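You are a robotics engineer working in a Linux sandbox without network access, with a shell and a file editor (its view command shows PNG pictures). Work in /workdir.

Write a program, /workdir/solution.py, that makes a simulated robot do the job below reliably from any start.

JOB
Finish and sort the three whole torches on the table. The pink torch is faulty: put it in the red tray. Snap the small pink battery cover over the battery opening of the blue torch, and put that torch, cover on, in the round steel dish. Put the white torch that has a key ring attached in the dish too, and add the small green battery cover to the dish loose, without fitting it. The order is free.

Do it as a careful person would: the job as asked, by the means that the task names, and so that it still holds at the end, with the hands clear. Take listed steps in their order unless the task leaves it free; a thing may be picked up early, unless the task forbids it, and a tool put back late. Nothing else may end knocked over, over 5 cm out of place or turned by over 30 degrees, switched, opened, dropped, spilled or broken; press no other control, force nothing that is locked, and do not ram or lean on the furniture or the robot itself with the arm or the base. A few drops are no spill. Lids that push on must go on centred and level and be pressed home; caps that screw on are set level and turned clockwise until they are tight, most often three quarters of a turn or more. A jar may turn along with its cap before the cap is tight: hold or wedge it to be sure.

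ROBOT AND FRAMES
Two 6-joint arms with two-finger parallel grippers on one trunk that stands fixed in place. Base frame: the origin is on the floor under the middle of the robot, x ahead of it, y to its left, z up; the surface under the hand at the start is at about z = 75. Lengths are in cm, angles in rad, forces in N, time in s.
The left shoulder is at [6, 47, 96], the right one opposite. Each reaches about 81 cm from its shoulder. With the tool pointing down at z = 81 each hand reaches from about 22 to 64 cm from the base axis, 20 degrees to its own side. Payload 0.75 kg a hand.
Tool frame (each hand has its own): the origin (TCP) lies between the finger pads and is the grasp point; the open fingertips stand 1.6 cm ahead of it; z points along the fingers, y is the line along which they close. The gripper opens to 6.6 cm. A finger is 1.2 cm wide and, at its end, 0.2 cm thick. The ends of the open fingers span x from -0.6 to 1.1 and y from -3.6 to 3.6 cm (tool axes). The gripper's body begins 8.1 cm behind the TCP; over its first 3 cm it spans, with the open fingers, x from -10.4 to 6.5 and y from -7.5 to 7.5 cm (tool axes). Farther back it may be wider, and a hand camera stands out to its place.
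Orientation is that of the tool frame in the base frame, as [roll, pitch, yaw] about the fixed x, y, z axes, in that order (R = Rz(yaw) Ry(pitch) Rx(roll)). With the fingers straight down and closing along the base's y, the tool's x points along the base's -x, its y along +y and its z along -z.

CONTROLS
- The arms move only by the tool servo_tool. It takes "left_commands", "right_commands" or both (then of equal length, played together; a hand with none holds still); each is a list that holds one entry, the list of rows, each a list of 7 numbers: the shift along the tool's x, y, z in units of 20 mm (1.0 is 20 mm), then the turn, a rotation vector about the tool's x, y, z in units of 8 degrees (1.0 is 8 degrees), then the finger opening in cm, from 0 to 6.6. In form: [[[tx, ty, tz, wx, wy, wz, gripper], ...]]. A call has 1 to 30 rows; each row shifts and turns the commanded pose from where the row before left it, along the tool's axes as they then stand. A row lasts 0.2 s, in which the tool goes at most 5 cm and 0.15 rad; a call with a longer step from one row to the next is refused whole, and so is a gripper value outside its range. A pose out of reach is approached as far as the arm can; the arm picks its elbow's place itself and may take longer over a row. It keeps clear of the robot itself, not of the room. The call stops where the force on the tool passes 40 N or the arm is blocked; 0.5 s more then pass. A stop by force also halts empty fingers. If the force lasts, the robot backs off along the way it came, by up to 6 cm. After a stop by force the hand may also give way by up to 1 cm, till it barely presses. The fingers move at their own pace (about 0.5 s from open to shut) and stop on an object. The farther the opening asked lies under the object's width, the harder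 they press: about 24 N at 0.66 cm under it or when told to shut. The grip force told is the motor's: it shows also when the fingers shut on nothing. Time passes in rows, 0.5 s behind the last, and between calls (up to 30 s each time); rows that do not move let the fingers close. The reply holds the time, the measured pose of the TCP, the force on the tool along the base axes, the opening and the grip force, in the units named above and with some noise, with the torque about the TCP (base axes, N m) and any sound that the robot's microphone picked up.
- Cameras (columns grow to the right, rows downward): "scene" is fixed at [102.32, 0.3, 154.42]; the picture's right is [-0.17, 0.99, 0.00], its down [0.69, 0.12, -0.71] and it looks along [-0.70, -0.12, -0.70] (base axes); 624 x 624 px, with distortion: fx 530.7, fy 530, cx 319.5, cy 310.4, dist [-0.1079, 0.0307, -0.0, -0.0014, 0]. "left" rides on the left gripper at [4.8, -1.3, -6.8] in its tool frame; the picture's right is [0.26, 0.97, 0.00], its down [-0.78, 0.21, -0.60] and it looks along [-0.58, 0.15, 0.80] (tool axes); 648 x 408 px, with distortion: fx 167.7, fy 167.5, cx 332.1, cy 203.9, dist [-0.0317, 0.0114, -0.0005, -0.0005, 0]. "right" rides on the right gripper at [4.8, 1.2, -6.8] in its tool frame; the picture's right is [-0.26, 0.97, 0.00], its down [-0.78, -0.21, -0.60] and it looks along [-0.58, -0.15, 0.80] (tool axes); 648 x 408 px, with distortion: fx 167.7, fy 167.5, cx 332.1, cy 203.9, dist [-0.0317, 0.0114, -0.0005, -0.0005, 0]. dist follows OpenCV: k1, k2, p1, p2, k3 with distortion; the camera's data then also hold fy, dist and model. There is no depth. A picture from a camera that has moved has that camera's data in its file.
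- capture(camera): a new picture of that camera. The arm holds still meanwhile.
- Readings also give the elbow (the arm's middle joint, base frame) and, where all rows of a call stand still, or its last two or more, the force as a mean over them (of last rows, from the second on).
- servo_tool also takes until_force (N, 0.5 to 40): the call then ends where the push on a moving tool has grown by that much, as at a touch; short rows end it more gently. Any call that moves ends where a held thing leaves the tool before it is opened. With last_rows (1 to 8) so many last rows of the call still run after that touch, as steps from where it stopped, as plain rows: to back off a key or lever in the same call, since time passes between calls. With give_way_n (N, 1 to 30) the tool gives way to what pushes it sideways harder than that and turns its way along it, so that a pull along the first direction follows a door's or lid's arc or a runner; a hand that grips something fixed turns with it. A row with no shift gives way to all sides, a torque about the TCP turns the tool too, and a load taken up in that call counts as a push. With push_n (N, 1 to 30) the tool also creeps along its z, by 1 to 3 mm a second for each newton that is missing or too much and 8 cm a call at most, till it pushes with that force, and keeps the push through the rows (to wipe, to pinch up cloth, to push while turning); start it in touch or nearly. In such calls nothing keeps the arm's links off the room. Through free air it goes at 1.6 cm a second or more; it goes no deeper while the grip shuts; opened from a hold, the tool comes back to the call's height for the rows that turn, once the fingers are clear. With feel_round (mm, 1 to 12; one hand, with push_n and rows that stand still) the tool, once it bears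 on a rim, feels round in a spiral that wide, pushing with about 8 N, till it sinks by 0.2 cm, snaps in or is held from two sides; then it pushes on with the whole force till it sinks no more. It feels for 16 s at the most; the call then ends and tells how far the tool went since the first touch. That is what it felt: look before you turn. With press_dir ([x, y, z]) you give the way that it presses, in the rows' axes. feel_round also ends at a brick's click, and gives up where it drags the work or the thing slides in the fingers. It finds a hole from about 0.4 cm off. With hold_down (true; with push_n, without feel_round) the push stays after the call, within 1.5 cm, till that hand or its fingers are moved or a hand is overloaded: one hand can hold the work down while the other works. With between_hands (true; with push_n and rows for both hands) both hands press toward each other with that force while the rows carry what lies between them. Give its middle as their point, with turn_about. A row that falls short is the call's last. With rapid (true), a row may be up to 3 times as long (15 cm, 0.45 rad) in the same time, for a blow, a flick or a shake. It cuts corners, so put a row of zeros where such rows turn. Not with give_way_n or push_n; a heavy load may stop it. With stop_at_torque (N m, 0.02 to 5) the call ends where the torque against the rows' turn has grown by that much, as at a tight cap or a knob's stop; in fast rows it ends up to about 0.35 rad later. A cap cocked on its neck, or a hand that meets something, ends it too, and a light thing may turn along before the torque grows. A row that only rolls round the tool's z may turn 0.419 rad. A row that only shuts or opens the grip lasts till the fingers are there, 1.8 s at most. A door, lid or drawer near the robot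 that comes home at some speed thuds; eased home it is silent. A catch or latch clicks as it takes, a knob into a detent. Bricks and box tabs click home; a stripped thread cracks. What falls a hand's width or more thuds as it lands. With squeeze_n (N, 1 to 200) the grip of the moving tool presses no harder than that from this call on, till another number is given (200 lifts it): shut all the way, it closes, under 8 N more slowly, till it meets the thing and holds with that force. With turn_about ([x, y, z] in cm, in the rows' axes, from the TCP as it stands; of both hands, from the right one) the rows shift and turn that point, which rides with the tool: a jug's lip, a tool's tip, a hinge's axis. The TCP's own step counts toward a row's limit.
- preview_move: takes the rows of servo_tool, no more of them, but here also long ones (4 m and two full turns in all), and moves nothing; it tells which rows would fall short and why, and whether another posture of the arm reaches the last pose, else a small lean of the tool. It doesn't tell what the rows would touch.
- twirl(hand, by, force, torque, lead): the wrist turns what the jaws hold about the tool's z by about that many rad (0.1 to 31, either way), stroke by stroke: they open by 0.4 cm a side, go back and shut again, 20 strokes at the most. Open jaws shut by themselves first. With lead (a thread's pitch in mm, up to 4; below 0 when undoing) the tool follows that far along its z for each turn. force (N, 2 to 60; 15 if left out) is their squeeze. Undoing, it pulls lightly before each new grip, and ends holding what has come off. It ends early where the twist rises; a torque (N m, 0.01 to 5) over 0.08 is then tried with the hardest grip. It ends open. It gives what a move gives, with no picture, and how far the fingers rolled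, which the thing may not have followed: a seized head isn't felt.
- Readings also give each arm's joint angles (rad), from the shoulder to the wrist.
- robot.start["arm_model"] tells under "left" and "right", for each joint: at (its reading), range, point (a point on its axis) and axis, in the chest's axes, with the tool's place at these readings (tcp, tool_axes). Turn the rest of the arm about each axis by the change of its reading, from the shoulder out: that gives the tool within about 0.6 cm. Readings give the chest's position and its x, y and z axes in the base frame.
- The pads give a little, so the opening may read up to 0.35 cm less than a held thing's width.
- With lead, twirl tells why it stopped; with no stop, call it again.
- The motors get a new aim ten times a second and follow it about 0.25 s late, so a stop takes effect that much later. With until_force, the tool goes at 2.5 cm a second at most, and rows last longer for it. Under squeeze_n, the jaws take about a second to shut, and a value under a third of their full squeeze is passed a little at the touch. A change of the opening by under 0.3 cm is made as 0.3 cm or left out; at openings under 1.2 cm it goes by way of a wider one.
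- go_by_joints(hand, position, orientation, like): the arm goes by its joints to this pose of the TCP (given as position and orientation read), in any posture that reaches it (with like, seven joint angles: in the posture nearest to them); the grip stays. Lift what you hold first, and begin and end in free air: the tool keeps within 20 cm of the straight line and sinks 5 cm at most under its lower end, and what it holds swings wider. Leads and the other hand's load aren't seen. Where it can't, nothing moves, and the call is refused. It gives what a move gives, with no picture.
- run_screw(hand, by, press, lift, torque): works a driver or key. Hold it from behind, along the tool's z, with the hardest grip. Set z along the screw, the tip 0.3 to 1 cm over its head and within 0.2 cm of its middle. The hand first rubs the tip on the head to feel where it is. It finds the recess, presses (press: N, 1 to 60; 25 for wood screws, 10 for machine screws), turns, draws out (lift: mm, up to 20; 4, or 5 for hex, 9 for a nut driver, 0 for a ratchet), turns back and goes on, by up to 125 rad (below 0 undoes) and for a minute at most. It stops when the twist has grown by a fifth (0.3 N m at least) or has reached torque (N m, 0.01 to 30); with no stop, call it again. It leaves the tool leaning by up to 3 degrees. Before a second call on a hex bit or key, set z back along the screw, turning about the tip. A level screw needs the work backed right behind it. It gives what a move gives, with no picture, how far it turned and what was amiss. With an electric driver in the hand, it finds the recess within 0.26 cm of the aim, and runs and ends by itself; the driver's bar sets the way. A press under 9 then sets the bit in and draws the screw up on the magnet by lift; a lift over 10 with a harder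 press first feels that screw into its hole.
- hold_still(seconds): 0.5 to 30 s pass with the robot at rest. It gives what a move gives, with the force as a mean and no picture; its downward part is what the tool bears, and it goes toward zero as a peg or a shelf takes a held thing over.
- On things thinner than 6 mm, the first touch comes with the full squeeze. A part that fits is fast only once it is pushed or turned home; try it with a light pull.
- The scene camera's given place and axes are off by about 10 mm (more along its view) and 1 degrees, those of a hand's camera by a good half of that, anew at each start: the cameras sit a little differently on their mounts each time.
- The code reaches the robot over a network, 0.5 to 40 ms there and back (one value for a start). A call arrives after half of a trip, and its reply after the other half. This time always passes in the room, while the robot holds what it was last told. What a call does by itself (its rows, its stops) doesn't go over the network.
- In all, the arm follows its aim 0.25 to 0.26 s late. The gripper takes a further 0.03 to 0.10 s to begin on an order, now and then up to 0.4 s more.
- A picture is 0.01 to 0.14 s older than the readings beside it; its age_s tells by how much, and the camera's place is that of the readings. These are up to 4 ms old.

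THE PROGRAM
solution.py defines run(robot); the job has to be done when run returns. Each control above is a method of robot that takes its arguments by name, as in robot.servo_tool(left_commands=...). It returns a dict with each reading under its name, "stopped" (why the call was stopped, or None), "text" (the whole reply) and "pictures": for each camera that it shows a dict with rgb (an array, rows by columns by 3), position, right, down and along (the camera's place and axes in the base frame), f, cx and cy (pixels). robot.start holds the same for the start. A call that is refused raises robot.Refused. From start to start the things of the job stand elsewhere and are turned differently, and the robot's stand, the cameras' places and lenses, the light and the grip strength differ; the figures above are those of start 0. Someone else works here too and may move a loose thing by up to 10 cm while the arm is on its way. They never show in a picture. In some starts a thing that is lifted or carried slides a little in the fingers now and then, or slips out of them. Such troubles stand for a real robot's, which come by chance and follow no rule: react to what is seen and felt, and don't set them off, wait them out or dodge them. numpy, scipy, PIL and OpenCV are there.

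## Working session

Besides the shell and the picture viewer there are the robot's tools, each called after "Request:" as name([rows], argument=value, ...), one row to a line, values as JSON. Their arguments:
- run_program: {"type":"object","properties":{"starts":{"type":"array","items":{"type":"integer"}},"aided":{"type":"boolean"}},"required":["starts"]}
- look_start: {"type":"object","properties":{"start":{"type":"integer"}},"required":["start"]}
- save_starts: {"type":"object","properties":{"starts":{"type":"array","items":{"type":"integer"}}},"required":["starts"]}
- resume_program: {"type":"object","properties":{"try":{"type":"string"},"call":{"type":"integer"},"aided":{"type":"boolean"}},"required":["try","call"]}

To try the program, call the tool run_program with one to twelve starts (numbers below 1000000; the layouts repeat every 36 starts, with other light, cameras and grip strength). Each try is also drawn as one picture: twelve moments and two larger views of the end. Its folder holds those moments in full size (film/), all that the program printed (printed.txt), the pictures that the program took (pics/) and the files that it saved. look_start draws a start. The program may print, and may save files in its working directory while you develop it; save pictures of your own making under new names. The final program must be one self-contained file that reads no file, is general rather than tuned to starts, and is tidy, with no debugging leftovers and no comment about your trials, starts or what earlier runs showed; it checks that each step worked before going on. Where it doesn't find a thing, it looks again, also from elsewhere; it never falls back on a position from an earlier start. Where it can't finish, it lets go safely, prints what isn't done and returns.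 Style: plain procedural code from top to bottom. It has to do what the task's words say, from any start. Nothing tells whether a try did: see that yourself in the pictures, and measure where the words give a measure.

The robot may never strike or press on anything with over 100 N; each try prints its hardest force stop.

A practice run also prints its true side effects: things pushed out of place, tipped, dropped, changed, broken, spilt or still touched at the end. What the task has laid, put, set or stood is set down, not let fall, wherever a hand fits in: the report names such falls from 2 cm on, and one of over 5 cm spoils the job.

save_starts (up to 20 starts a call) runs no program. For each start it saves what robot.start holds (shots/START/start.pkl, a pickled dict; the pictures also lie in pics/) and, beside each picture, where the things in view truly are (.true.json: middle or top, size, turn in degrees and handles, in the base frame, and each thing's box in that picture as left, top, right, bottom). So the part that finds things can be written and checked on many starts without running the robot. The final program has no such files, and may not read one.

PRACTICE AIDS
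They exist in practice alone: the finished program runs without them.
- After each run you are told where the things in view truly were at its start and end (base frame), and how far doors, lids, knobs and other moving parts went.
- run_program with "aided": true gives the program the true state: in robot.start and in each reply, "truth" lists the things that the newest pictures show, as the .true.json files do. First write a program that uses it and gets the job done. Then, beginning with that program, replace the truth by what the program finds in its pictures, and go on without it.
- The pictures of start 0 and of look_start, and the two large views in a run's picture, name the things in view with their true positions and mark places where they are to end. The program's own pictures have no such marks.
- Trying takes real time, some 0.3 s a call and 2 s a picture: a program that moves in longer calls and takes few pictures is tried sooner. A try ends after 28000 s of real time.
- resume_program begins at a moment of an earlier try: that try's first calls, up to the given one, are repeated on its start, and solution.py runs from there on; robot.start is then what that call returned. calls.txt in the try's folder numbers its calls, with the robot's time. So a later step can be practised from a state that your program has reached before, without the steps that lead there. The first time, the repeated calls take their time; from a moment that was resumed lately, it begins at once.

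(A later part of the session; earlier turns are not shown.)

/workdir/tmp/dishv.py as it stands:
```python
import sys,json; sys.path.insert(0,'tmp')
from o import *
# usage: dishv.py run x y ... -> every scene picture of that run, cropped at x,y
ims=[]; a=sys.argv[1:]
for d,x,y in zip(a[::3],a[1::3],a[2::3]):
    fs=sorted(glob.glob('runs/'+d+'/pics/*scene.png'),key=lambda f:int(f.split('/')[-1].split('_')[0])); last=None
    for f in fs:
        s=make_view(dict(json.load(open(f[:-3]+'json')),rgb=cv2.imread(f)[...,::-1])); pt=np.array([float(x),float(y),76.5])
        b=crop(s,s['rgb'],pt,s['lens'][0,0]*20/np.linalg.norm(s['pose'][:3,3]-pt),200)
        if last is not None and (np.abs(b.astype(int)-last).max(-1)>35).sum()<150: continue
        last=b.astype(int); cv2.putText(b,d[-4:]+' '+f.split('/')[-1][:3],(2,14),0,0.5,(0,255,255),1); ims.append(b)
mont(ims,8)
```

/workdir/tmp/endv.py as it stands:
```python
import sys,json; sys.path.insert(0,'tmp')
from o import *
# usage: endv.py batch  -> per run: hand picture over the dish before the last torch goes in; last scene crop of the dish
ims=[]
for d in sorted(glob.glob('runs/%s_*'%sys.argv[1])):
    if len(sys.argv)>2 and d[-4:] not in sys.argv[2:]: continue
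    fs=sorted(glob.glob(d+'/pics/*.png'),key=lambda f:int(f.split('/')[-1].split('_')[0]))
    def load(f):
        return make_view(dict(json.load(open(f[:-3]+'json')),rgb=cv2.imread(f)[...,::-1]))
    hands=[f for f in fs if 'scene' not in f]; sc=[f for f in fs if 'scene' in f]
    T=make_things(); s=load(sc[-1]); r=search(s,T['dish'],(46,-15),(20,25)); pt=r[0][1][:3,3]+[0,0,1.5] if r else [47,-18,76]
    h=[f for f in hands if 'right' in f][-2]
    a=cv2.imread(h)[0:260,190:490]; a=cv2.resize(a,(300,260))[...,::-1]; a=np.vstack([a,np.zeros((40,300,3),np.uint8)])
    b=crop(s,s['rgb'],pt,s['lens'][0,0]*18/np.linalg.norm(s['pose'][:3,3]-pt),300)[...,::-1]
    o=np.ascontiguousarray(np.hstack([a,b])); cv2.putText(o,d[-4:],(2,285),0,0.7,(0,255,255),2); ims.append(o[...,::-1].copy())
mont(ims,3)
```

Request:
run_program(starts=[3048,3049,3050,3051,3052,3053,3054,3055,3057,3058,3059,3060])

```text
start 3048: the program ran to its end; ended at 487 s after 249 calls; force stops 0; side effects: none; picture: runs/106_start3048/film.png
truly, at the start (base frame, cm): torch middle [45.2, -4.4, 76.5], turned -79.0 degrees; red reject tray middle [26.9, 32.8, 76.7], turned -19.0 degrees; covered torch middle [32.0, 14.4, 76.5], turned -159.0 degrees; steel parts dish middle [40.3, -19.2, 76.7], turned 114.0 degrees; battery cover middle [24.9, -7.6, 75.2], turned 147.0 degrees; torch middle [59.9, -22.9, 76.2], turned -69.0 degrees; battery cover middle [30.0, 10.0, 75.2], turned 90.0 degrees; mating upper half middle [52.0, 13.8, 75.7], turned 41.0 degrees; lower shell middle [53.5, 9.9, 75.7], turned 71.0 degrees; light module middle [53.4, 3.9, 75.7], turned -131.0 degrees; light module middle [53.1, -2.0, 75.5], turned -96.0 degrees; mating upper half middle [58.0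, 9.4, 75.7], turned -166.0 degrees; light module middle [56.6, 2.3, 75.7], turned -106.0 degrees; light module middle [57.0, -5.9, 75.5], turned -80.0 degrees; mating upper half middle [59.1, 6.4, 75.9], turned 112.0 degrees; mating upper half middle [59.9, 13.5, 75.5], turned 161.0 degrees
truly, at the end (base frame, cm): torch middle [25.1, 31.1, 76.6], turned 128.0 degrees; red reject tray middle [26.9, 32.8, 76.7], turned -19.0 degrees; covered torch middle [41.4, -20.9, 76.9], turned -150.0 degrees; steel parts dish middle [40.3, -19.2, 76.7], turned 114.0 degrees; battery cover middle [40.4, -19.2, 75.6], turned 47.0 degrees; torch middle [39.7, -17.2, 76.8], turned -135.0 degrees; press lever middle [48.9, 51.2, 100.2], turned to -0.0 degrees (shut 0.0, open 100.0); press ram middle [54.0, 47.0, 91.0], slid to -0.0 (shut 0.0, open 5.2); battery cover middle [42.0, -20.5, 78.8], turned -152.0 degrees; index card middle [46.0, -57.0, 75.1], turned 90.0 degrees; microfibre cloth middle [24.8, -66.3, 75.3], its own corners [[35.7, -76.5, 75.3], [35.2, -56.0, 75.3], [14.6, -56.5, 75.3], [15.1, -76.9, 75.4]], 100% lying open; hair tie middle [61.7, -36.2, 81.1], turned 90.0 degrees; screw jar middle [41.0, 66.0, 78.0], turned 90.0 degrees; tuck box lid middle [62.0, -37.0, 80.4], turned to -0.0 degrees (shut 0.0, open 150.0); tuck box middle [61.7, -37.0, 77.7], turned 90.0 degrees; mating upper half middle [52.0, 13.8, 75.7], turned 41.0 degrees
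truly, parts that move: press lever turns from 0 (shut) to 100 (open) degrees: -0 at the start, -0 to -0 on the way, -0 at the end; press ram slides from 0 (shut) to 52 (open) mm: -0 at the start, -0 to -0 on the way, -0 at the end; tuck box lid turns from 0 (shut) to 150 (open) degrees: -0 at the start, -0 to -0 on the way, -0 at the end; screwdriver direction slider slides from 0 (shut) to 7 (open) mm: 0 at the start, 0 to 0 on the way, 0 at the end; screwdriver run key slides from 0 (shut) to 2 (open) mm: -0 at the start, -0 to -0 on the way, -0 at the end; module switch slides from 0 (shut) to 0 (open) mm: -0 at the start, -0 to -0 on the way, -0 at the end; torch button slides from 0 (shut) to 1 (open) mm: -0 at the start, -0 to -0 on the way, -0 at the end

start 3049: the program ran to its end; ended at 601 s after 293 calls; force stops 0; side effects: none; picture: runs/106_start3049/film.png
truly, at the start (base frame, cm): torch middle [44.9, 0.6, 76.5], turned -107.0 degrees; red reject tray middle [35.4, 28.5, 76.7], turned -124.0 degrees; covered torch middle [34.9, -8.0, 76.5], turned -167.0 degrees; steel parts dish middle [45.7, -24.4, 76.7], turned 53.0 degrees; battery cover middle [33.4, -24.4, 75.2], turned 2.0 degrees; torch middle [59.9, -27.9, 76.2], turned -69.0 degrees; battery cover middle [30.0, 5.0, 75.2], turned 90.0 degrees; mating upper half middle [52.0, 8.8, 75.7], turned 41.0 degrees; lower shell middle [53.5, 4.9, 75.7], turned 71.0 degrees; light module middle [53.4, -1.1, 75.7], turned -131.0 degrees; light module middle [53.1, -7.0, 75.5], turned -96.0 degrees; mating upper half middle [58.0, 4.3, 75.7], turned -166.0 degrees; light module middle [56.6, -2.7, 75.7], turned -106.0 degrees; mating upper half middle [59.1, 1.3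, 75.9], turned 112.0 degrees; light module middle [57.3, -5.5, 75.7], turned 59.0 degrees; mating upper half middle [59.9, 8.5, 75.5], turned 161.0 degrees
truly, at the end (base frame, cm): torch middle [35.9, 30.4, 76.6], turned -24.0 degrees; red reject tray middle [35.4, 28.5, 76.7], turned -124.0 degrees; covered torch middle [46.0, -26.0, 76.7], turned 33.0 degrees; steel parts dish middle [45.7, -24.4, 76.7], turned 53.0 degrees; torch middle [44.9, -22.4, 76.7], turned -146.0 degrees; press lever middle [48.9, 46.2, 100.2], turned to -0.0 degrees (shut 0.0, open 100.0); press ram middle [54.0, 42.0, 91.0], slid to -0.0 (shut 0.0, open 5.2); battery cover middle [44.4, -25.3, 77.6], turned 33.0 degrees; hair tie middle [61.7, -41.2, 81.1], turned 90.0 degrees; index card middle [46.0, -62.0, 75.1], turned 90.0 degrees; tuck box lid middle [62.0, -42.0, 80.4], turned to -0.0 degrees (shut 0.0, open 150.0); tuck box middle [61.7, -42.0, 77.7], turned 90.0 degrees; microfibre cloth middle [24.8, -71.3, 75.3], its own corners [[35.6, -81.5, 75.3], [35.1, -61.1, 75.3], [14.5, -61.5, 75.3], [15.0, -81.9, 75.4]], 100% lying open; mating upper half middle [52.0, 8.8, 75.7], turned 41.0 degrees
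truly, parts that move: press lever turns from 0 (shut) to 100 (open) degrees: -0 at the start, -0 to -0 on the way, -0 at the end; press ram slides from 0 (shut) to 52 (open) mm: -0 at the start, -0 to -0 on the way, -0 at the end; tuck box lid turns from 0 (shut) to 150 (open) degrees: -0 at the start, -0 to -0 on the way, -0 at the end; screwdriver direction slider slides from 0 (shut) to 7 (open) mm: 0 at the start, 0 to 0 on the way, 0 at the end; screwdriver run key slides from 0 (shut) to 2 (open) mm: -0 at the start, -0 to -0 on the way, -0 at the end; module switch slides from 0 (shut) to 0 (open) mm: -0 at the start, -0 to -0 on the way, -0 at the end; torch button slides from 0 (shut) to 1 (open) mm: -0 at the start, -0 to -0 on the way, -0 at the end

start 3050: the program ran to its end; ended at 543 s after 273 calls; force stops 0; side effects: none; picture: runs/106_start3050/film.png
truly, at the start (base frame, cm): torch middle [52.9, 3.4, 76.5], turned 104.0 degrees; red reject tray middle [36.5, 26.0, 76.7], turned -19.0 degrees; covered torch middle [28.0, 1.5, 76.5], turned 34.0 degrees; steel parts dish middle [53.2, -13.4, 76.7], turned 108.0 degrees; battery cover middle [31.3, -18.6, 75.2], turned -162.0 degrees; torch middle [69.9, -27.9, 76.2], turned -69.0 degrees; battery cover middle [40.0, 5.0, 75.2], turned 90.0 degrees; mating upper half middle [62.0, 8.8, 75.7], turned 41.0 degrees; lower shell middle [63.5, 4.9, 75.7], turned 71.0 degrees; press lever middle [58.9, 46.2, 100.2], turned to -0.0 degrees (shut 0.0, open 100.0); light module middle [63.4, -1.1, 75.7], turned -131.0 degrees; press ram middle [64.0, 42.0, 91.0], slid to -0.0 (shut 0.0, open 5.2); light module middle [63.1, -7.0, 75.5], turned -96.0 degrees; mating upper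 half middle [68.0, 4.3, 75.7], turned -166.0 degrees
truly, at the end (base frame, cm): torch middle [36.9, 27.8, 76.6], turned 151.0 degrees; red reject tray middle [36.5, 26.0, 76.7], turned -19.0 degrees; covered torch middle [54.5, -15.4, 76.6], turned 49.0 degrees; steel parts dish middle [53.2, -13.4, 76.7], turned 108.0 degrees; torch middle [52.7, -12.4, 76.8], turned 42.0 degrees; press lever middle [58.9, 46.2, 100.2], turned to -0.0 degrees (shut 0.0, open 100.0); press ram middle [64.0, 42.0, 91.0], slid to -0.0 (shut 0.0, open 5.2); battery cover middle [52.5, -14.9, 76.6], turned 49.0 degrees; microfibre cloth middle [34.8, -71.3, 75.3], its own corners [[45.6, -81.5, 75.3], [45.1, -61.1, 75.3], [24.5, -61.5, 75.3], [25.0, -81.9, 75.4]], 100% lying open; index card middle [56.0, -62.0, 75.1], turned 90.0 degrees
truly, parts that move: press lever turns from 0 (shut) to 100 (open) degrees: -0 at the start, -0 to -0 on the way, -0 at the end; press ram slides from 0 (shut) to 52 (open) mm: -0 at the start, -0 to -0 on the way, -0 at the end; tuck box lid turns from 0 (shut) to 150 (open) degrees: -0 at the start, -0 to -0 on the way, -0 at the end; torch button slides from 0 (shut) to 1 (open) mm: -0 at the start, -0 to -0 on the way, -0 at the end; module switch slides from 0 (shut) to 0 (open) mm: -0 at the start, -0 to -0 on the way, -0 at the end

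start 3051: the program ran to its end; ended at 554 s after 279 calls; force stops 0; side effects: none; picture: runs/106_start3051/film.png
truly, at the start (base frame, cm): torch middle [54.0, -7.3, 76.5], turned 109.0 degrees; red reject tray middle [38.2, 31.1, 76.7], turned -6.0 degrees; covered torch middle [27.7, -8.4, 76.5], turned -154.0 degrees; steel parts dish middle [54.8, -27.0, 76.7], turned -119.0 degrees; battery cover middle [30.6, -24.0, 75.2], turned 174.0 degrees; torch middle [69.9, -27.9, 76.2], turned -69.0 degrees; battery cover middle [40.0, 5.0, 75.2], turned 90.0 degrees; mating upper half middle [62.0, 8.8, 75.7], turned 41.0 degrees; lower shell middle [63.5, 4.9, 75.7], turned 71.0 degrees; light module middle [63.4, -1.1, 75.7], turned -131.0 degrees
truly, at the end (base frame, cm): torch middle [38.5, 32.5, 76.6], turned 157.0 degrees; red reject tray middle [38.2, 31.1, 76.7], turned -6.0 degrees; covered torch middle [55.9, -28.7, 76.9], turned 29.0 degrees; steel parts dish middle [54.8, -27.0, 76.7], turned -119.0 degrees; torch middle [54.3, -25.7, 76.7], turned 15.0 degrees; press lever middle [58.9, 46.2, 100.2], turned to -0.0 degrees (shut 0.0, open 100.0); battery cover middle [55.3, -29.1, 78.8], turned 32.0 degrees; press ram middle [64.0, 42.0, 91.0], slid to -0.0 (shut 0.0, open 5.2); microfibre cloth middle [34.8, -71.3, 75.3], its own corners [[45.6, -81.5, 75.3], [45.1, -61.1, 75.3], [24.5, -61.5, 75.3], [25.0, -81.9, 75.4]], 100% lying open
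truly, parts that move: press lever turns from 0 (shut) to 100 (open) degrees: -0 at the start, -0 to -0 on the way, -0 at the end; press ram slides from 0 (shut) to 52 (open) mm: -0 at the start, -0 to -0 on the way, -0 at the end; screwdriver direction slider slides from 0 (shut) to 7 (open) mm: 0 at the start, 0 to 0 on the way, 0 at the end; tuck box lid turns from 0 (shut) to 150 (open) degrees: -0 at the start, -0 to -0 on the way, -0 at the end; module switch slides from 0 (shut) to 0 (open) mm: -0 at the start, -0 to -0 on the way, -0 at the end; torch button slides from 0 (shut) to 1 (open) mm: -0 at the start, -0 to -0 on the way, -0 at the end
The pink cover has slipped out of the fingers.

start 3052: the program ran to its end; ended at 506 s after 261 calls; force stops 0; side effects: none; picture: runs/106_start3052/film.png
truly, at the start (base frame, cm): torch middle [43.2, 9.6, 76.5], turned -87.0 degrees; red reject tray middle [31.6, 27.9, 76.7], turned 59.0 degrees; covered torch middle [26.6, -12.1, 76.5], turned -134.0 degrees; steel parts dish middle [46.7, -9.3, 76.7], turned -86.0 degrees; battery cover middle [32.8, -23.2, 75.2], turned -170.0 degrees; torch middle [64.9, -27.9, 76.2], turned -69.0 degrees; battery cover middle [35.0, 5.0, 75.2], turned 90.0 degrees; mating upper half middle [57.0, 8.8, 75.7], turned 41.0 degrees; lower shell middle [58.5, 4.9, 75.7], turned 71.0 degrees; light module middle [58.4, -1.1, 75.7], turned -131.0 degrees; light module middle [58.1, -7.0, 75.5], turned -96.0 degrees; mating upper half middle [63.0, 4.3, 75.7], turned -166.0 degrees; light module middle [61.6, -2.7, 75.7], turned -106.0 degrees; mating upper half middle [64.1, 1.3, 75.9], turned 112.0 degrees; mating upper half middle [64.9,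 8.5, 75.5], turned 161.0 degrees; light module middle [62.3, -5.5, 75.7], turned 59.0 degrees
truly, at the end (base frame, cm): torch middle [29.9, 26.0, 76.6], turned -32.0 degrees; red reject tray middle [31.6, 27.9, 76.7], turned 59.0 degrees; covered torch middle [48.3, -11.0, 76.8], turned 54.0 degrees; steel parts dish middle [46.7, -9.3, 76.7], turned -86.0 degrees; battery cover middle [46.6, -9.4, 75.6], turned -136.0 degrees; torch middle [45.9, -8.1, 76.8], turned 29.0 degrees; press lever middle [53.9, 46.2, 100.2], turned to -0.0 degrees (shut 0.0, open 100.0); press ram middle [59.0, 42.0, 91.0], slid to -0.0 (shut 0.0, open 5.2); screw jar middle [46.0, 61.0, 78.0], turned 90.0 degrees; battery cover middle [47.3, -11.2, 78.7], turned 52.0 degrees; microfibre cloth middle [29.8, -71.3, 75.3], its own corners [[40.6, -81.5, 75.3], [40.1, -61.1, 75.3], [19.5, -61.5, 75.3], [20.0, -81.9, 75.4]], 100% lying open; index card middle [51.0, -62.0, 75.1], turned 90.0 degrees; hair tie middle [66.7, -41.2, 81.1], turned 90.0 degrees; tuck box lid middle [67.0, -42.0, 80.4], turned to -0.0 degrees (shut 0.0, open 150.0)
truly, parts that move: press lever turns from 0 (shut) to 100 (open) degrees: -0 at the start, -0 to -0 on the way, -0 at the end; press ram slides from 0 (shut) to 52 (open) mm: -0 at the start, -0 to -0 on the way, -0 at the end; screwdriver direction slider slides from 0 (shut) to 7 (open) mm: 0 at the start, 0 to 0 on the way, 0 at the end; screwdriver run key slides from 0 (shut) to 2 (open) mm: -0 at the start, -0 to -0 on the way, -0 at the end; tuck box lid turns from 0 (shut) to 150 (open) degrees: -0 at the start, -0 to -0 on the way, -0 at the end; torch button slides from 0 (shut) to 1 (open) mm: -0 at the start, -0 to -0 on the way,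 -0 at the end; module switch slides from 0 (shut) to 0 (open) mm: -0 at the start, -0 to -0 on the way, -0 at the end

start 3053: the program ran to its end; ended at 585 s after 272 calls; force stops 0; side effects: none; picture: runs/106_start3053/film.png
truly, at the start (base frame, cm): torch middle [40.5, 3.6, 76.5], turned 139.0 degrees; red reject tray middle [31.4, 27.6, 76.7], turned 166.0 degrees; covered torch middle [21.5, -18.1, 76.5], turned 171.0 degrees; steel parts dish middle [47.7, -26.6, 76.7], turned -108.0 degrees; battery cover middle [31.1, -16.9, 75.2], turned 5.0 degrees; torch middle [59.9, -32.9, 76.2], turned -69.0 degrees; battery cover middle [30.0, 0.0, 75.2], turned 90.0 degrees; hair tie middle [61.7, -46.2, 81.1], turned 90.0 degrees; tuck box lid middle [62.0, -47.0, 80.4], turned to -0.0 degrees (shut 0.0, open 150.0); mating upper half middle [52.0, 3.8, 75.7], turned 41.0 degrees; lower shell middle [53.5, -0.1, 75.7], turned 71.0 degrees; tuck box middle [61.7, -47.0, 77.7], turned 90.0 degrees; index card middle [46.0, -67.0, 75.1], turned 90.0 degrees; light module middle [53.4, -6.1, 75.7], turned -131.0 degrees; mating upper half middle [58.0, -0.7, 75.7], turned -166.0 degrees; tumbler lid middle [73.7, -41.6, 92.5], turned 90.0 degrees
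truly, at the end (base frame, cm): torch middle [32.7, 29.5, 76.6], turned 143.0 degrees; red reject tray middle [31.4, 27.6, 76.7], turned 166.0 degrees; covered torch middle [48.0, -28.5, 76.6], turned 34.0 degrees; steel parts dish middle [47.7, -26.6, 76.7], turned -108.0 degrees; torch middle [46.7, -25.0, 76.6], turned -148.0 degrees; press lever middle [48.9, 41.2, 100.2], turned to -0.0 degrees (shut 0.0, open 100.0); press ram middle [54.0, 37.0, 91.0], slid to -0.0 (shut 0.0, open 5.2); battery cover middle [46.2, -27.5, 76.9], turned 34.0 degrees; screw jar middle [41.0, 56.0, 78.0], turned 90.0 degrees; hair tie middle [61.7, -46.2, 81.1], turned 90.0 degrees; tuck box lid middle [62.0, -47.0, 80.4], turned to -0.0 degrees (shut 0.0, open 150.0); tuck box middle [61.7, -47.0, 77.7], turned 90.0 degrees; index card middle [46.0, -67.0, 75.1], turned 90.0 degrees; light module middle [53.1, -12.0, 75.5], turned -96.0 degrees; light module middle [57.0, -15.9, 75.5], turned -80.0 degrees
truly, parts that move: tuck box lid turns from 0 (shut) to 150 (open) degrees: -0 at the start, -0 to -0 on the way, -0 at the end; press lever turns from 0 (shut) to 100 (open) degrees: -0 at the start, -0 to -0 on the way, -0 at the end; press ram slides from 0 (shut) to 52 (open) mm: -0 at the start, -0 to -0 on the way, -0 at the end; screwdriver direction slider slides from 0 (shut) to 7 (open) mm: 0 at the start, 0 to 0 on the way, 0 at the end; screwdriver run key slides from 0 (shut) to 2 (open) mm: -0 at the start, -0 to -0 on the way, -0 at the end; torch button slides from 0 (shut) to 1 (open) mm: -0 at the start, -0 to -0 on the way, -0 at the end; module switch slides from 0 (shut) to 0 (open) mm: -0 at the start, -0 to -0 on the way, -0 at the end

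start 3054: the program ran to its end; ended at 705 s after 347 calls; force stops 0; side effects: none; picture: runs/106_start3054/film.png
truly, at the start (base frame, cm): torch middle [48.1, 2.4, 76.5], turned -122.0 degrees; red reject tray middle [37.7, 38.4, 76.7], turned 19.0 degrees; covered torch middle [21.6, -3.0, 76.5], turned -102.0 degrees; steel parts dish middle [43.9, -17.5, 76.7], turned 82.0 degrees; battery cover middle [38.6, -31.6, 75.2], turned -164.0 degrees; torch middle [64.9, -22.9, 76.2], turned -69.0 degrees; battery cover middle [35.0, 10.0, 75.2], turned 90.0 degrees; mating upper half middle [57.0, 13.8, 75.7], turned 41.0 degrees; lower shell middle [58.5, 9.9, 75.7], turned 71.0 degrees; light module middle [58.4, 3.9, 75.7], turned -131.0 degrees; light module middle [58.1, -2.0, 75.5], turned -96.0 degrees; mating upper half middle [63.0, 9.3, 75.7], turned -166.0 degrees; light module middle [61.6, 2.3, 75.7], turned -106.0 degrees; mating upper half middle [64.1, 6.3, 75.9], turned 112.0 degrees; mating upper half middle [64.9, 13.5, 75.5], turned 161.0 degrees; light module middle [62.3, -0.5, 75.7], turned 59.0 degrees
truly, at the end (base frame, cm): torch middle [38.0, 36.2, 76.6], turned -4.0 degrees; red reject tray middle [37.7, 38.4, 76.7], turned 19.0 degrees; covered torch middle [45.1, -18.6, 76.6], turned 50.0 degrees; steel parts dish middle [43.9, -17.5, 76.7], turned 82.0 degrees; torch middle [43.2, -15.4, 76.8], turned -133.0 degrees; press lever middle [53.9, 51.2, 100.2], turned to -0.0 degrees (shut 0.0, open 100.0); battery cover middle [43.1, -18.2, 77.1], turned 51.0 degrees; press ram middle [59.0, 47.0, 91.0], slid to -0.0 (shut 0.0, open 5.2); microfibre cloth middle [29.8, -66.3, 75.3], its own corners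 [[40.6, -76.5, 75.3], [40.1, -56.1, 75.3], [19.5, -56.5, 75.3], [20.0, -76.9, 75.4]], 100% lying open; index card middle [51.0, -57.0, 75.1], turned 90.0 degrees; screw jar middle [46.0, 66.0, 78.0], turned 90.0 degrees; hair tie middle [66.7, -36.2, 81.1], turned 90.0 degrees; tuck box lid middle [67.0, -37.0, 80.4], turned to -0.0 degrees (shut 0.0, open 150.0); mating upper half middle [57.0, 13.8, 75.7], turned 41.0 degrees
truly, parts that move: press lever turns from 0 (shut) to 100 (open) degrees: -0 at the start, -0 to -0 on the way, -0 at the end; tuck box lid turns from 0 (shut) to 150 (open) degrees: -0 at the start, -0 to -0 on the way, -0 at the end; press ram slides from 0 (shut) to 52 (open) mm: -0 at the start, -0 to -0 on the way, -0 at the end; screwdriver direction slider slides from 0 (shut) to 7 (open) mm: 0 at the start, 0 to 0 on the way, 0 at the end; module switch slides from 0 (shut) to 0 (open) mm: -0 at the start, -0 to -0 on the way, -0 at the end; torch button slides from 0 (shut) to 1 (open) mm: -0 at the start, -0 to -0 on the way, -0 at the end
The pink cover has slipped out of the fingers.

start 3055: the program ran to its end; ended at 558 s after 286 calls; force stops 0; side effects: none; picture: runs/106_start3055/film.png
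truly, at the start (base frame, cm): torch middle [39.9, -5.6, 76.5], turned -86.0 degrees; red reject tray middle [31.5, 15.3, 76.7], turned 7.0 degrees; covered torch middle [20.9, -10.9, 76.5], turned -27.0 degrees; steel parts dish middle [42.7, -30.3, 76.7], turned 155.0 degrees; battery cover middle [26.3, -41.0, 75.2], turned 28.0 degrees; torch middle [59.9, -32.9, 76.2], turned -69.0 degrees; hair tie middle [61.7, -46.2, 81.1], turned 90.0 degrees; tuck box lid middle [62.0, -47.0, 80.4], turned to -0.0 degrees (shut 0.0, open 150.0); battery cover middle [30.0, 0.0, 75.2], turned 90.0 degrees; tuck box middle [61.7, -47.0, 77.7], turned 90.0 degrees; tumbler lid middle [73.7, -41.6, 92.5], turned 90.0 degrees; mating upper half middle [52.0, 3.8, 75.7], turned 41.0 degrees; drinking tumbler middle [73.7, -41.6, 83.4], turned 90.0 degrees; lower shell middle [53.5, -0.1, 75.7], turned 71.0 degrees; light module middle [53.4, -6.1, 75.7], turned -131.0 degrees; sponge middle [59.5, -66.0, 76.6]
truly, at the end (base frame, cm): torch middle [33.3, 16.5, 76.6], turned -59.0 degrees; red reject tray middle [31.5, 15.3, 76.7], turned 7.0 degrees; covered torch middle [42.8, -31.9, 76.6], turned 31.0 degrees; steel parts dish middle [42.7, -30.3, 76.7], turned 155.0 degrees; torch middle [41.8, -28.4, 76.6], turned -149.0 degrees; battery cover middle [41.1, -30.9, 77.2], turned 30.0 degrees; hair tie middle [61.7, -46.2, 81.1], turned 90.0 degrees; tuck box lid middle [62.0, -47.0, 80.4], turned to -0.0 degrees (shut 0.0, open 150.0); tuck box middle [61.7, -47.0, 77.7], turned 90.0 degrees; index card middle [46.0, -67.0, 75.1], turned 90.0 degrees; module switch middle [53.0, -13.2, 76.3], slid to -0.0 (shut 0.0, open 0.0); light module middle [53.1, -12.0, 75.5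], turned -96.0 degrees; light module middle [57.0, -15.9, 75.5], turned -80.0 degrees
truly, parts that move: tuck box lid turns from 0 (shut) to 150 (open) degrees: -0 at the start, -0 to -0 on the way, -0 at the end; press lever turns from 0 (shut) to 100 (open) degrees: -0 at the start, -0 to -0 on the way, -0 at the end; press ram slides from 0 (shut) to 52 (open) mm: -0 at the start, -0 to -0 on the way, -0 at the end; screwdriver direction slider slides from 0 (shut) to 7 (open) mm: 0 at the start, 0 to 0 on the way, 0 at the end; screwdriver run key slides from 0 (shut) to 2 (open) mm: -0 at the start, -0 to -0 on the way, -0 at the end; torch button slides from 0 (shut) to 1 (open) mm: -0 at the start, -0 to -0 on the way, -0 at the end; module switch slides from 0 (shut) to 0 (open) mm: -0 at the start, -0 to -0 on the way, -0 at the end

start 3057: the program ran to its end; ended at 542 s after 271 calls; force stops 0; side effects: none; picture: runs/106_start3057/film.png
truly, at the start (base frame, cm): torch middle [45.5, -4.2, 76.5], turned 47.0 degrees; red reject tray middle [32.0, 24.4, 76.7], turned 54.0 degrees; covered torch middle [25.9, -1.2, 76.5], turned 85.0 degrees; steel parts dish middle [44.3, -20.2, 76.7], turned 112.0 degrees; battery cover middle [27.8, -15.9, 75.2], turned 165.0 degrees; torch middle [59.9, -27.9, 76.2], turned -69.0 degrees; battery cover middle [30.0, 5.0, 75.2], turned 90.0 degrees; mating upper half middle [52.0, 8.8, 75.7], turned 41.0 degrees; lower shell middle [53.5, 4.9, 75.7], turned 71.0 degrees; light module middle [53.4, -1.1, 75.7], turned -131.0 degrees; light module middle [53.1, -7.0, 75.5], turned -96.0 degrees; mating upper half middle [58.0, 4.4, 75.7], turned -166.0 degrees; light module middle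 [56.6, -2.7, 75.7], turned -106.0 degrees; mating upper half middle [59.1, 1.4, 75.9], turned 112.0 degrees; mating upper half middle [59.9, 8.5, 75.5], turned 161.0 degrees; light module middle [57.3, -5.5, 75.7], turned 59.0 degrees
truly, at the end (base frame, cm): torch middle [32.8, 26.3, 76.6], turned 147.0 degrees; red reject tray middle [32.0, 24.4, 76.7], turned 54.0 degrees; covered torch middle [45.0, -22.3, 76.9], turned 15.0 degrees; steel parts dish middle [44.3, -20.2, 76.7], turned 112.0 degrees; battery cover middle [44.4, -20.2, 75.6], turned -156.0 degrees; torch middle [43.5, -19.0, 76.8], turned 17.0 degrees; press lever middle [48.9, 46.2, 100.2], turned to -0.0 degrees (shut 0.0, open 100.0); press ram middle [54.0, 42.0, 91.0], slid to -0.0 (shut 0.0, open 5.2); battery cover middle [44.4, -22.6, 78.8], turned 17.0 degrees; hair tie middle [61.7, -41.2, 81.1], turned 90.0 degrees; index card middle [46.0, -62.0, 75.1], turned 90.0 degrees; tuck box lid middle [62.0, -42.0, 80.4], turned to -0.0 degrees (shut 0.0, open 150.0); tuck box middle [61.7, -42.0, 77.7], turned 90.0 degrees; microfibre cloth middle [24.8, -71.3, 75.3], its own corners [[35.7, -81.5, 75.3], [35.2, -61.0, 75.3], [14.6, -61.5, 75.3], [15.1, -81.9, 75.4]], 100% lying open
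truly, parts that move: press lever turns from 0 (shut) to 100 (open) degrees: -0 at the start, -0 to -0 on the way, -0 at the end; press ram slides from 0 (shut) to 52 (open) mm: -0 at the start, -0 to -0 on the way, -0 at the end; screwdriver direction slider slides from 0 (shut) to 7 (open) mm: 0 at the start, 0 to 0 on the way, 0 at the end; screwdriver run key slides from 0 (shut) to 2 (open) mm: -0 at the start, -0 to -0 on the way, -0 at the end; tuck box lid turns from 0 (shut) to 150 (open) degrees: -0 at the start, -0 to -0 on the way, -0 at the end; module switch slides from 0 (shut) to 0 (open) mm: -0 at the start, -0 to -0 on the way, -0 at the end; torch button slides from 0 (shut) to 1 (open) mm: -0 at the start, -0 to -0 on the way, -0 at the end

start 3058: the program ran to its end; ended at 721 s after 319 calls; force stops 0; side effects: none; picture: runs/106_start3058/film.png
truly, at the start (base frame, cm): torch middle [50.2, -2.5, 76.5], turned -87.0 degrees; red reject tray middle [27.2, 15.0, 76.7], turned 179.0 degrees; covered torch middle [29.7, -5.3, 76.5], turned 18.0 degrees; steel parts dish middle [52.4, -18.2, 76.7], turned -110.0 degrees; battery cover middle [35.1, -14.3, 75.2], turned 51.0 degrees; torch middle [69.9, -27.9, 76.2], turned -69.0 degrees; battery cover middle [40.0, 5.0, 75.2], turned 90.0 degrees; mating upper half middle [62.0, 8.8, 75.7], turned 41.0 degrees; lower shell middle [63.5, 4.9, 75.7], turned 71.0 degrees; light module middle [63.4, -1.1, 75.7], turned -131.0 degrees; light module middle [63.1, -7.0, 75.5], turned -96.0 degrees; mating upper half middle [68.0, 4.3, 75.7], turned -166.0 degrees; light module middle [66.6, -2.7, 75.7], turned -106.0 degrees; mating upper half middle [69.1, 1.3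, 75.9], turned 112.0 degrees; mating upper half middle [69.9, 8.5, 75.5], turned 161.0 degrees; light module middle [67.3, -5.5, 75.7], turned 59.0 degrees
truly, at the end (base frame, cm): torch middle [24.8, 14.2, 76.6], turned 97.0 degrees; red reject tray middle [27.2, 15.0, 76.7], turned 179.0 degrees; covered torch middle [53.3, -19.1, 76.7], turned 33.0 degrees; steel parts dish middle [52.4, -18.2, 76.7], turned -110.0 degrees; torch middle [51.4, -16.4, 76.7], turned 23.0 degrees; battery cover middle [51.7, -18.3, 77.7], turned 34.0 degrees; microfibre cloth middle [34.8, -71.3, 75.3], its own corners [[45.6, -81.5, 75.3], [45.1, -61.1, 75.3], [24.5, -61.5, 75.3], [25.0, -81.9, 75.4]], 100% lying open
truly, parts that move: press lever turns from 0 (shut) to 100 (open) degrees: -0 at the start, -0 to -0 on the way, -0 at the end; press ram slides from 0 (shut) to 52 (open) mm: -0 at the start, -0 to -0 on the way, -0 at the end; tuck box lid turns from 0 (shut) to 150 (open) degrees: -0 at the start, -0 to -0 on the way, -0 at the end; torch button slides from 0 (shut) to 1 (open) mm: -0 at the start, -0 to -0 on the way, -0 at the end

start 3059: the program ran to its end; ended at 583 s after 340 calls; force stops 0; side effects: none; picture: runs/106_start3059/film.png
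truly, at the start (base frame, cm): torch middle [42.5, 1.5, 76.5], turned -162.0 degrees; red reject tray middle [30.7, 25.7, 76.7], turned 105.0 degrees; covered torch middle [27.1, 3.1, 76.5], turned 49.0 degrees; steel parts dish middle [46.5, -21.5, 76.7], turned 113.0 degrees; battery cover middle [29.8, -32.1, 75.2], turned 134.0 degrees; torch middle [64.9, -22.9, 76.2], turned -69.0 degrees; battery cover middle [35.0, 10.0, 75.2], turned 90.0 degrees; mating upper half middle [57.0, 13.8, 75.7], turned 41.0 degrees; light module middle [58.4, 3.9, 75.7], turned -131.0 degrees; lower shell middle [58.5, 9.9, 75.7], turned 71.0 degrees; light module middle [58.1, -2.0, 75.5], turned -96.0 degrees; light module middle [61.6, 2.3, 75.7], turned -106.0 degrees; light module middle [62.3, -0.5, 75.7], turned 59.0 degrees; mating upper half middle [63.0, 9.3, 75.7], turned -166.0 degrees; mating upper half middle [64.1, 6.3, 75.9], turned 112.0 degrees; light module middle [62.0, -5.9, 75.5], turned -80.0 degrees
truly, at the end (base frame, cm): torch middle [28.8, 24.0, 76.6], turned -29.0 degrees; red reject tray middle [30.7, 25.7, 76.7], turned 105.0 degrees; covered torch middle [48.2, -22.9, 76.9], turned 47.0 degrees; steel parts dish middle [46.5, -21.5, 76.7], turned 113.0 degrees; battery cover middle [46.2, -21.5, 75.6], turned 30.0 degrees; torch middle [45.7, -20.0, 76.7], turned 31.0 degrees; press lever middle [53.9, 51.2, 100.2], turned to -0.0 degrees (shut 0.0, open 100.0); battery cover middle [48.0, -23.7, 78.7], turned 51.0 degrees; press ram middle [59.0, 47.0, 91.0], slid to -0.0 (shut 0.0, open 5.2); microfibre cloth middle [29.8, -66.3, 75.3], its own corners [[40.6, -76.5, 75.3], [40.1, -56.1, 75.3], [19.5, -56.5, 75.3], [20.0, -76.9, 75.4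]], 100% lying open; index card middle [51.0, -57.0, 75.1], turned 90.0 degrees; hair tie middle [66.7, -36.2, 81.1], turned 90.0 degrees; tuck box lid middle [67.0, -37.0, 80.4], turned to -0.0 degrees (shut 0.0, open 150.0)
truly, parts that move: press lever turns from 0 (shut) to 100 (open) degrees: -0 at the start, -0 to -0 on the way, -0 at the end; press ram slides from 0 (shut) to 52 (open) mm: -0 at the start, -0 to -0 on the way, -0 at the end; tuck box lid turns from 0 (shut) to 150 (open) degrees: -0 at the start, -0 to -0 on the way, -0 at the end; screwdriver direction slider slides from 0 (shut) to 7 (open) mm: 0 at the start, 0 to 0 on the way, 0 at the end; torch button slides from 0 (shut) to 1 (open) mm: -0 at the start, -0 to -0 on the way, -0 at the end

start 3060: the program ran to its end; ended at 559 s after 292 calls; force stops 0; side effects: none; picture: runs/106_start3060/film.png
truly, at the start (base frame, cm): torch middle [47.0, 13.6, 76.5], turned 27.0 degrees; red reject tray middle [25.6, 23.2, 76.7], turned 152.0 degrees; covered torch middle [24.8, 6.5, 76.5], turned -31.0 degrees; steel parts dish middle [41.7, -13.1, 76.7], turned -73.0 degrees; battery cover middle [21.7, -24.2, 75.2], turned 134.0 degrees; torch middle [64.9, -22.9, 76.2], turned -69.0 degrees; battery cover middle [35.0, 10.0, 75.2], turned 90.0 degrees; index card middle [51.0, -57.0, 75.1], turned 90.0 degrees; microfibre cloth middle [29.8, -66.3, 75.3], its own corners [[40.6, -76.5, 75.3], [40.1, -56.1, 75.3], [19.5, -56.5, 75.3], [20.0, -76.9, 75.4]], 100% lying open; mating upper half middle [57.0, 13.8, 75.7], turned 41.0 degrees; hair tie middle [66.7, -36.2, 81.1], turned 90.0 degrees; tuck box lid middle [67.0, -37.0, 80.4], turned to -0.0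 degrees (shut 0.0, open 150.0); sponge middle [64.5, -56.0, 76.6]; lower shell middle [58.5, 9.9, 75.7], turned 71.0 degrees; light module middle [58.4, 3.9, 75.7], turned -131.0 degrees; tuck box middle [66.7, -37.0, 77.7], turned 90.0 degrees
truly, at the end (base frame, cm): torch middle [28.4, 26.2, 77.0], turned 148.0 degrees; red reject tray middle [25.6, 23.2, 76.7], turned 152.0 degrees; covered torch middle [42.3, -14.1, 76.7], turned 53.0 degrees; steel parts dish middle [41.7, -13.1, 76.7], turned -73.0 degrees; torch middle [40.3, -11.7, 76.6], turned -127.0 degrees; battery cover middle [40.7, -14.0, 78.0], turned 53.0 degrees; torch button middle [39.1, -11.5, 76.8], slid to -0.0 (shut 0.0, open 0.1); microfibre cloth middle [29.8, -66.3, 75.3], its own corners [[40.6, -76.5, 75.3], [40.1, -56.1, 75.3], [19.5, -56.5, 75.3], [20.0, -76.9, 75.4]], 100% lying open; index card middle [51.0, -57.0, 75.1], turned 90.0 degrees; hair tie middle [66.7, -36.2, 81.1], turned 90.0 degrees; tuck box lid middle [67.0, -37.0, 80.4], turned to -0.0 degrees (shut 0.0, open 150.0)
truly, parts that move: tuck box lid turns from 0 (shut) to 150 (open) degrees: -0 at the start, -0 to -0 on the way, -0 at the end; press ram slides from 0 (shut) to 52 (open) mm: -0 at the start, -0 to -0 on the way, -0 at the end; screwdriver direction slider slides from 0 (shut) to 7 (open) mm: 0 at the start, 0 to 0 on the way, 0 at the end; press lever turns from 0 (shut) to 100 (open) degrees: -0 at the start, -0 to -0 on the way, -0 at the end; torch button slides from 0 (shut) to 1 (open) mm: -0 at the start, -0 to -0 on the way, -0 at the end
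```

```bash
cd /workdir && python tmp/endv.py 106 && cp tmp/m.png tmp/m_end.png && python tmp/dishv.py 106_start3049 45.7 -24.4 106_start3050 53.2 -13.4 106_start3051 54.8 -27 106_start3053 47.7 -26.6 106_start3054 43.9 -17.5 106_start3055 42.7 -30.3 106_start3058 52.4 -18.2 106_start3060 41.7 -13.1; cmp solution.py final_106.py && echo same; wc -l solution.py
```

```text
same
1894 solution.py
```

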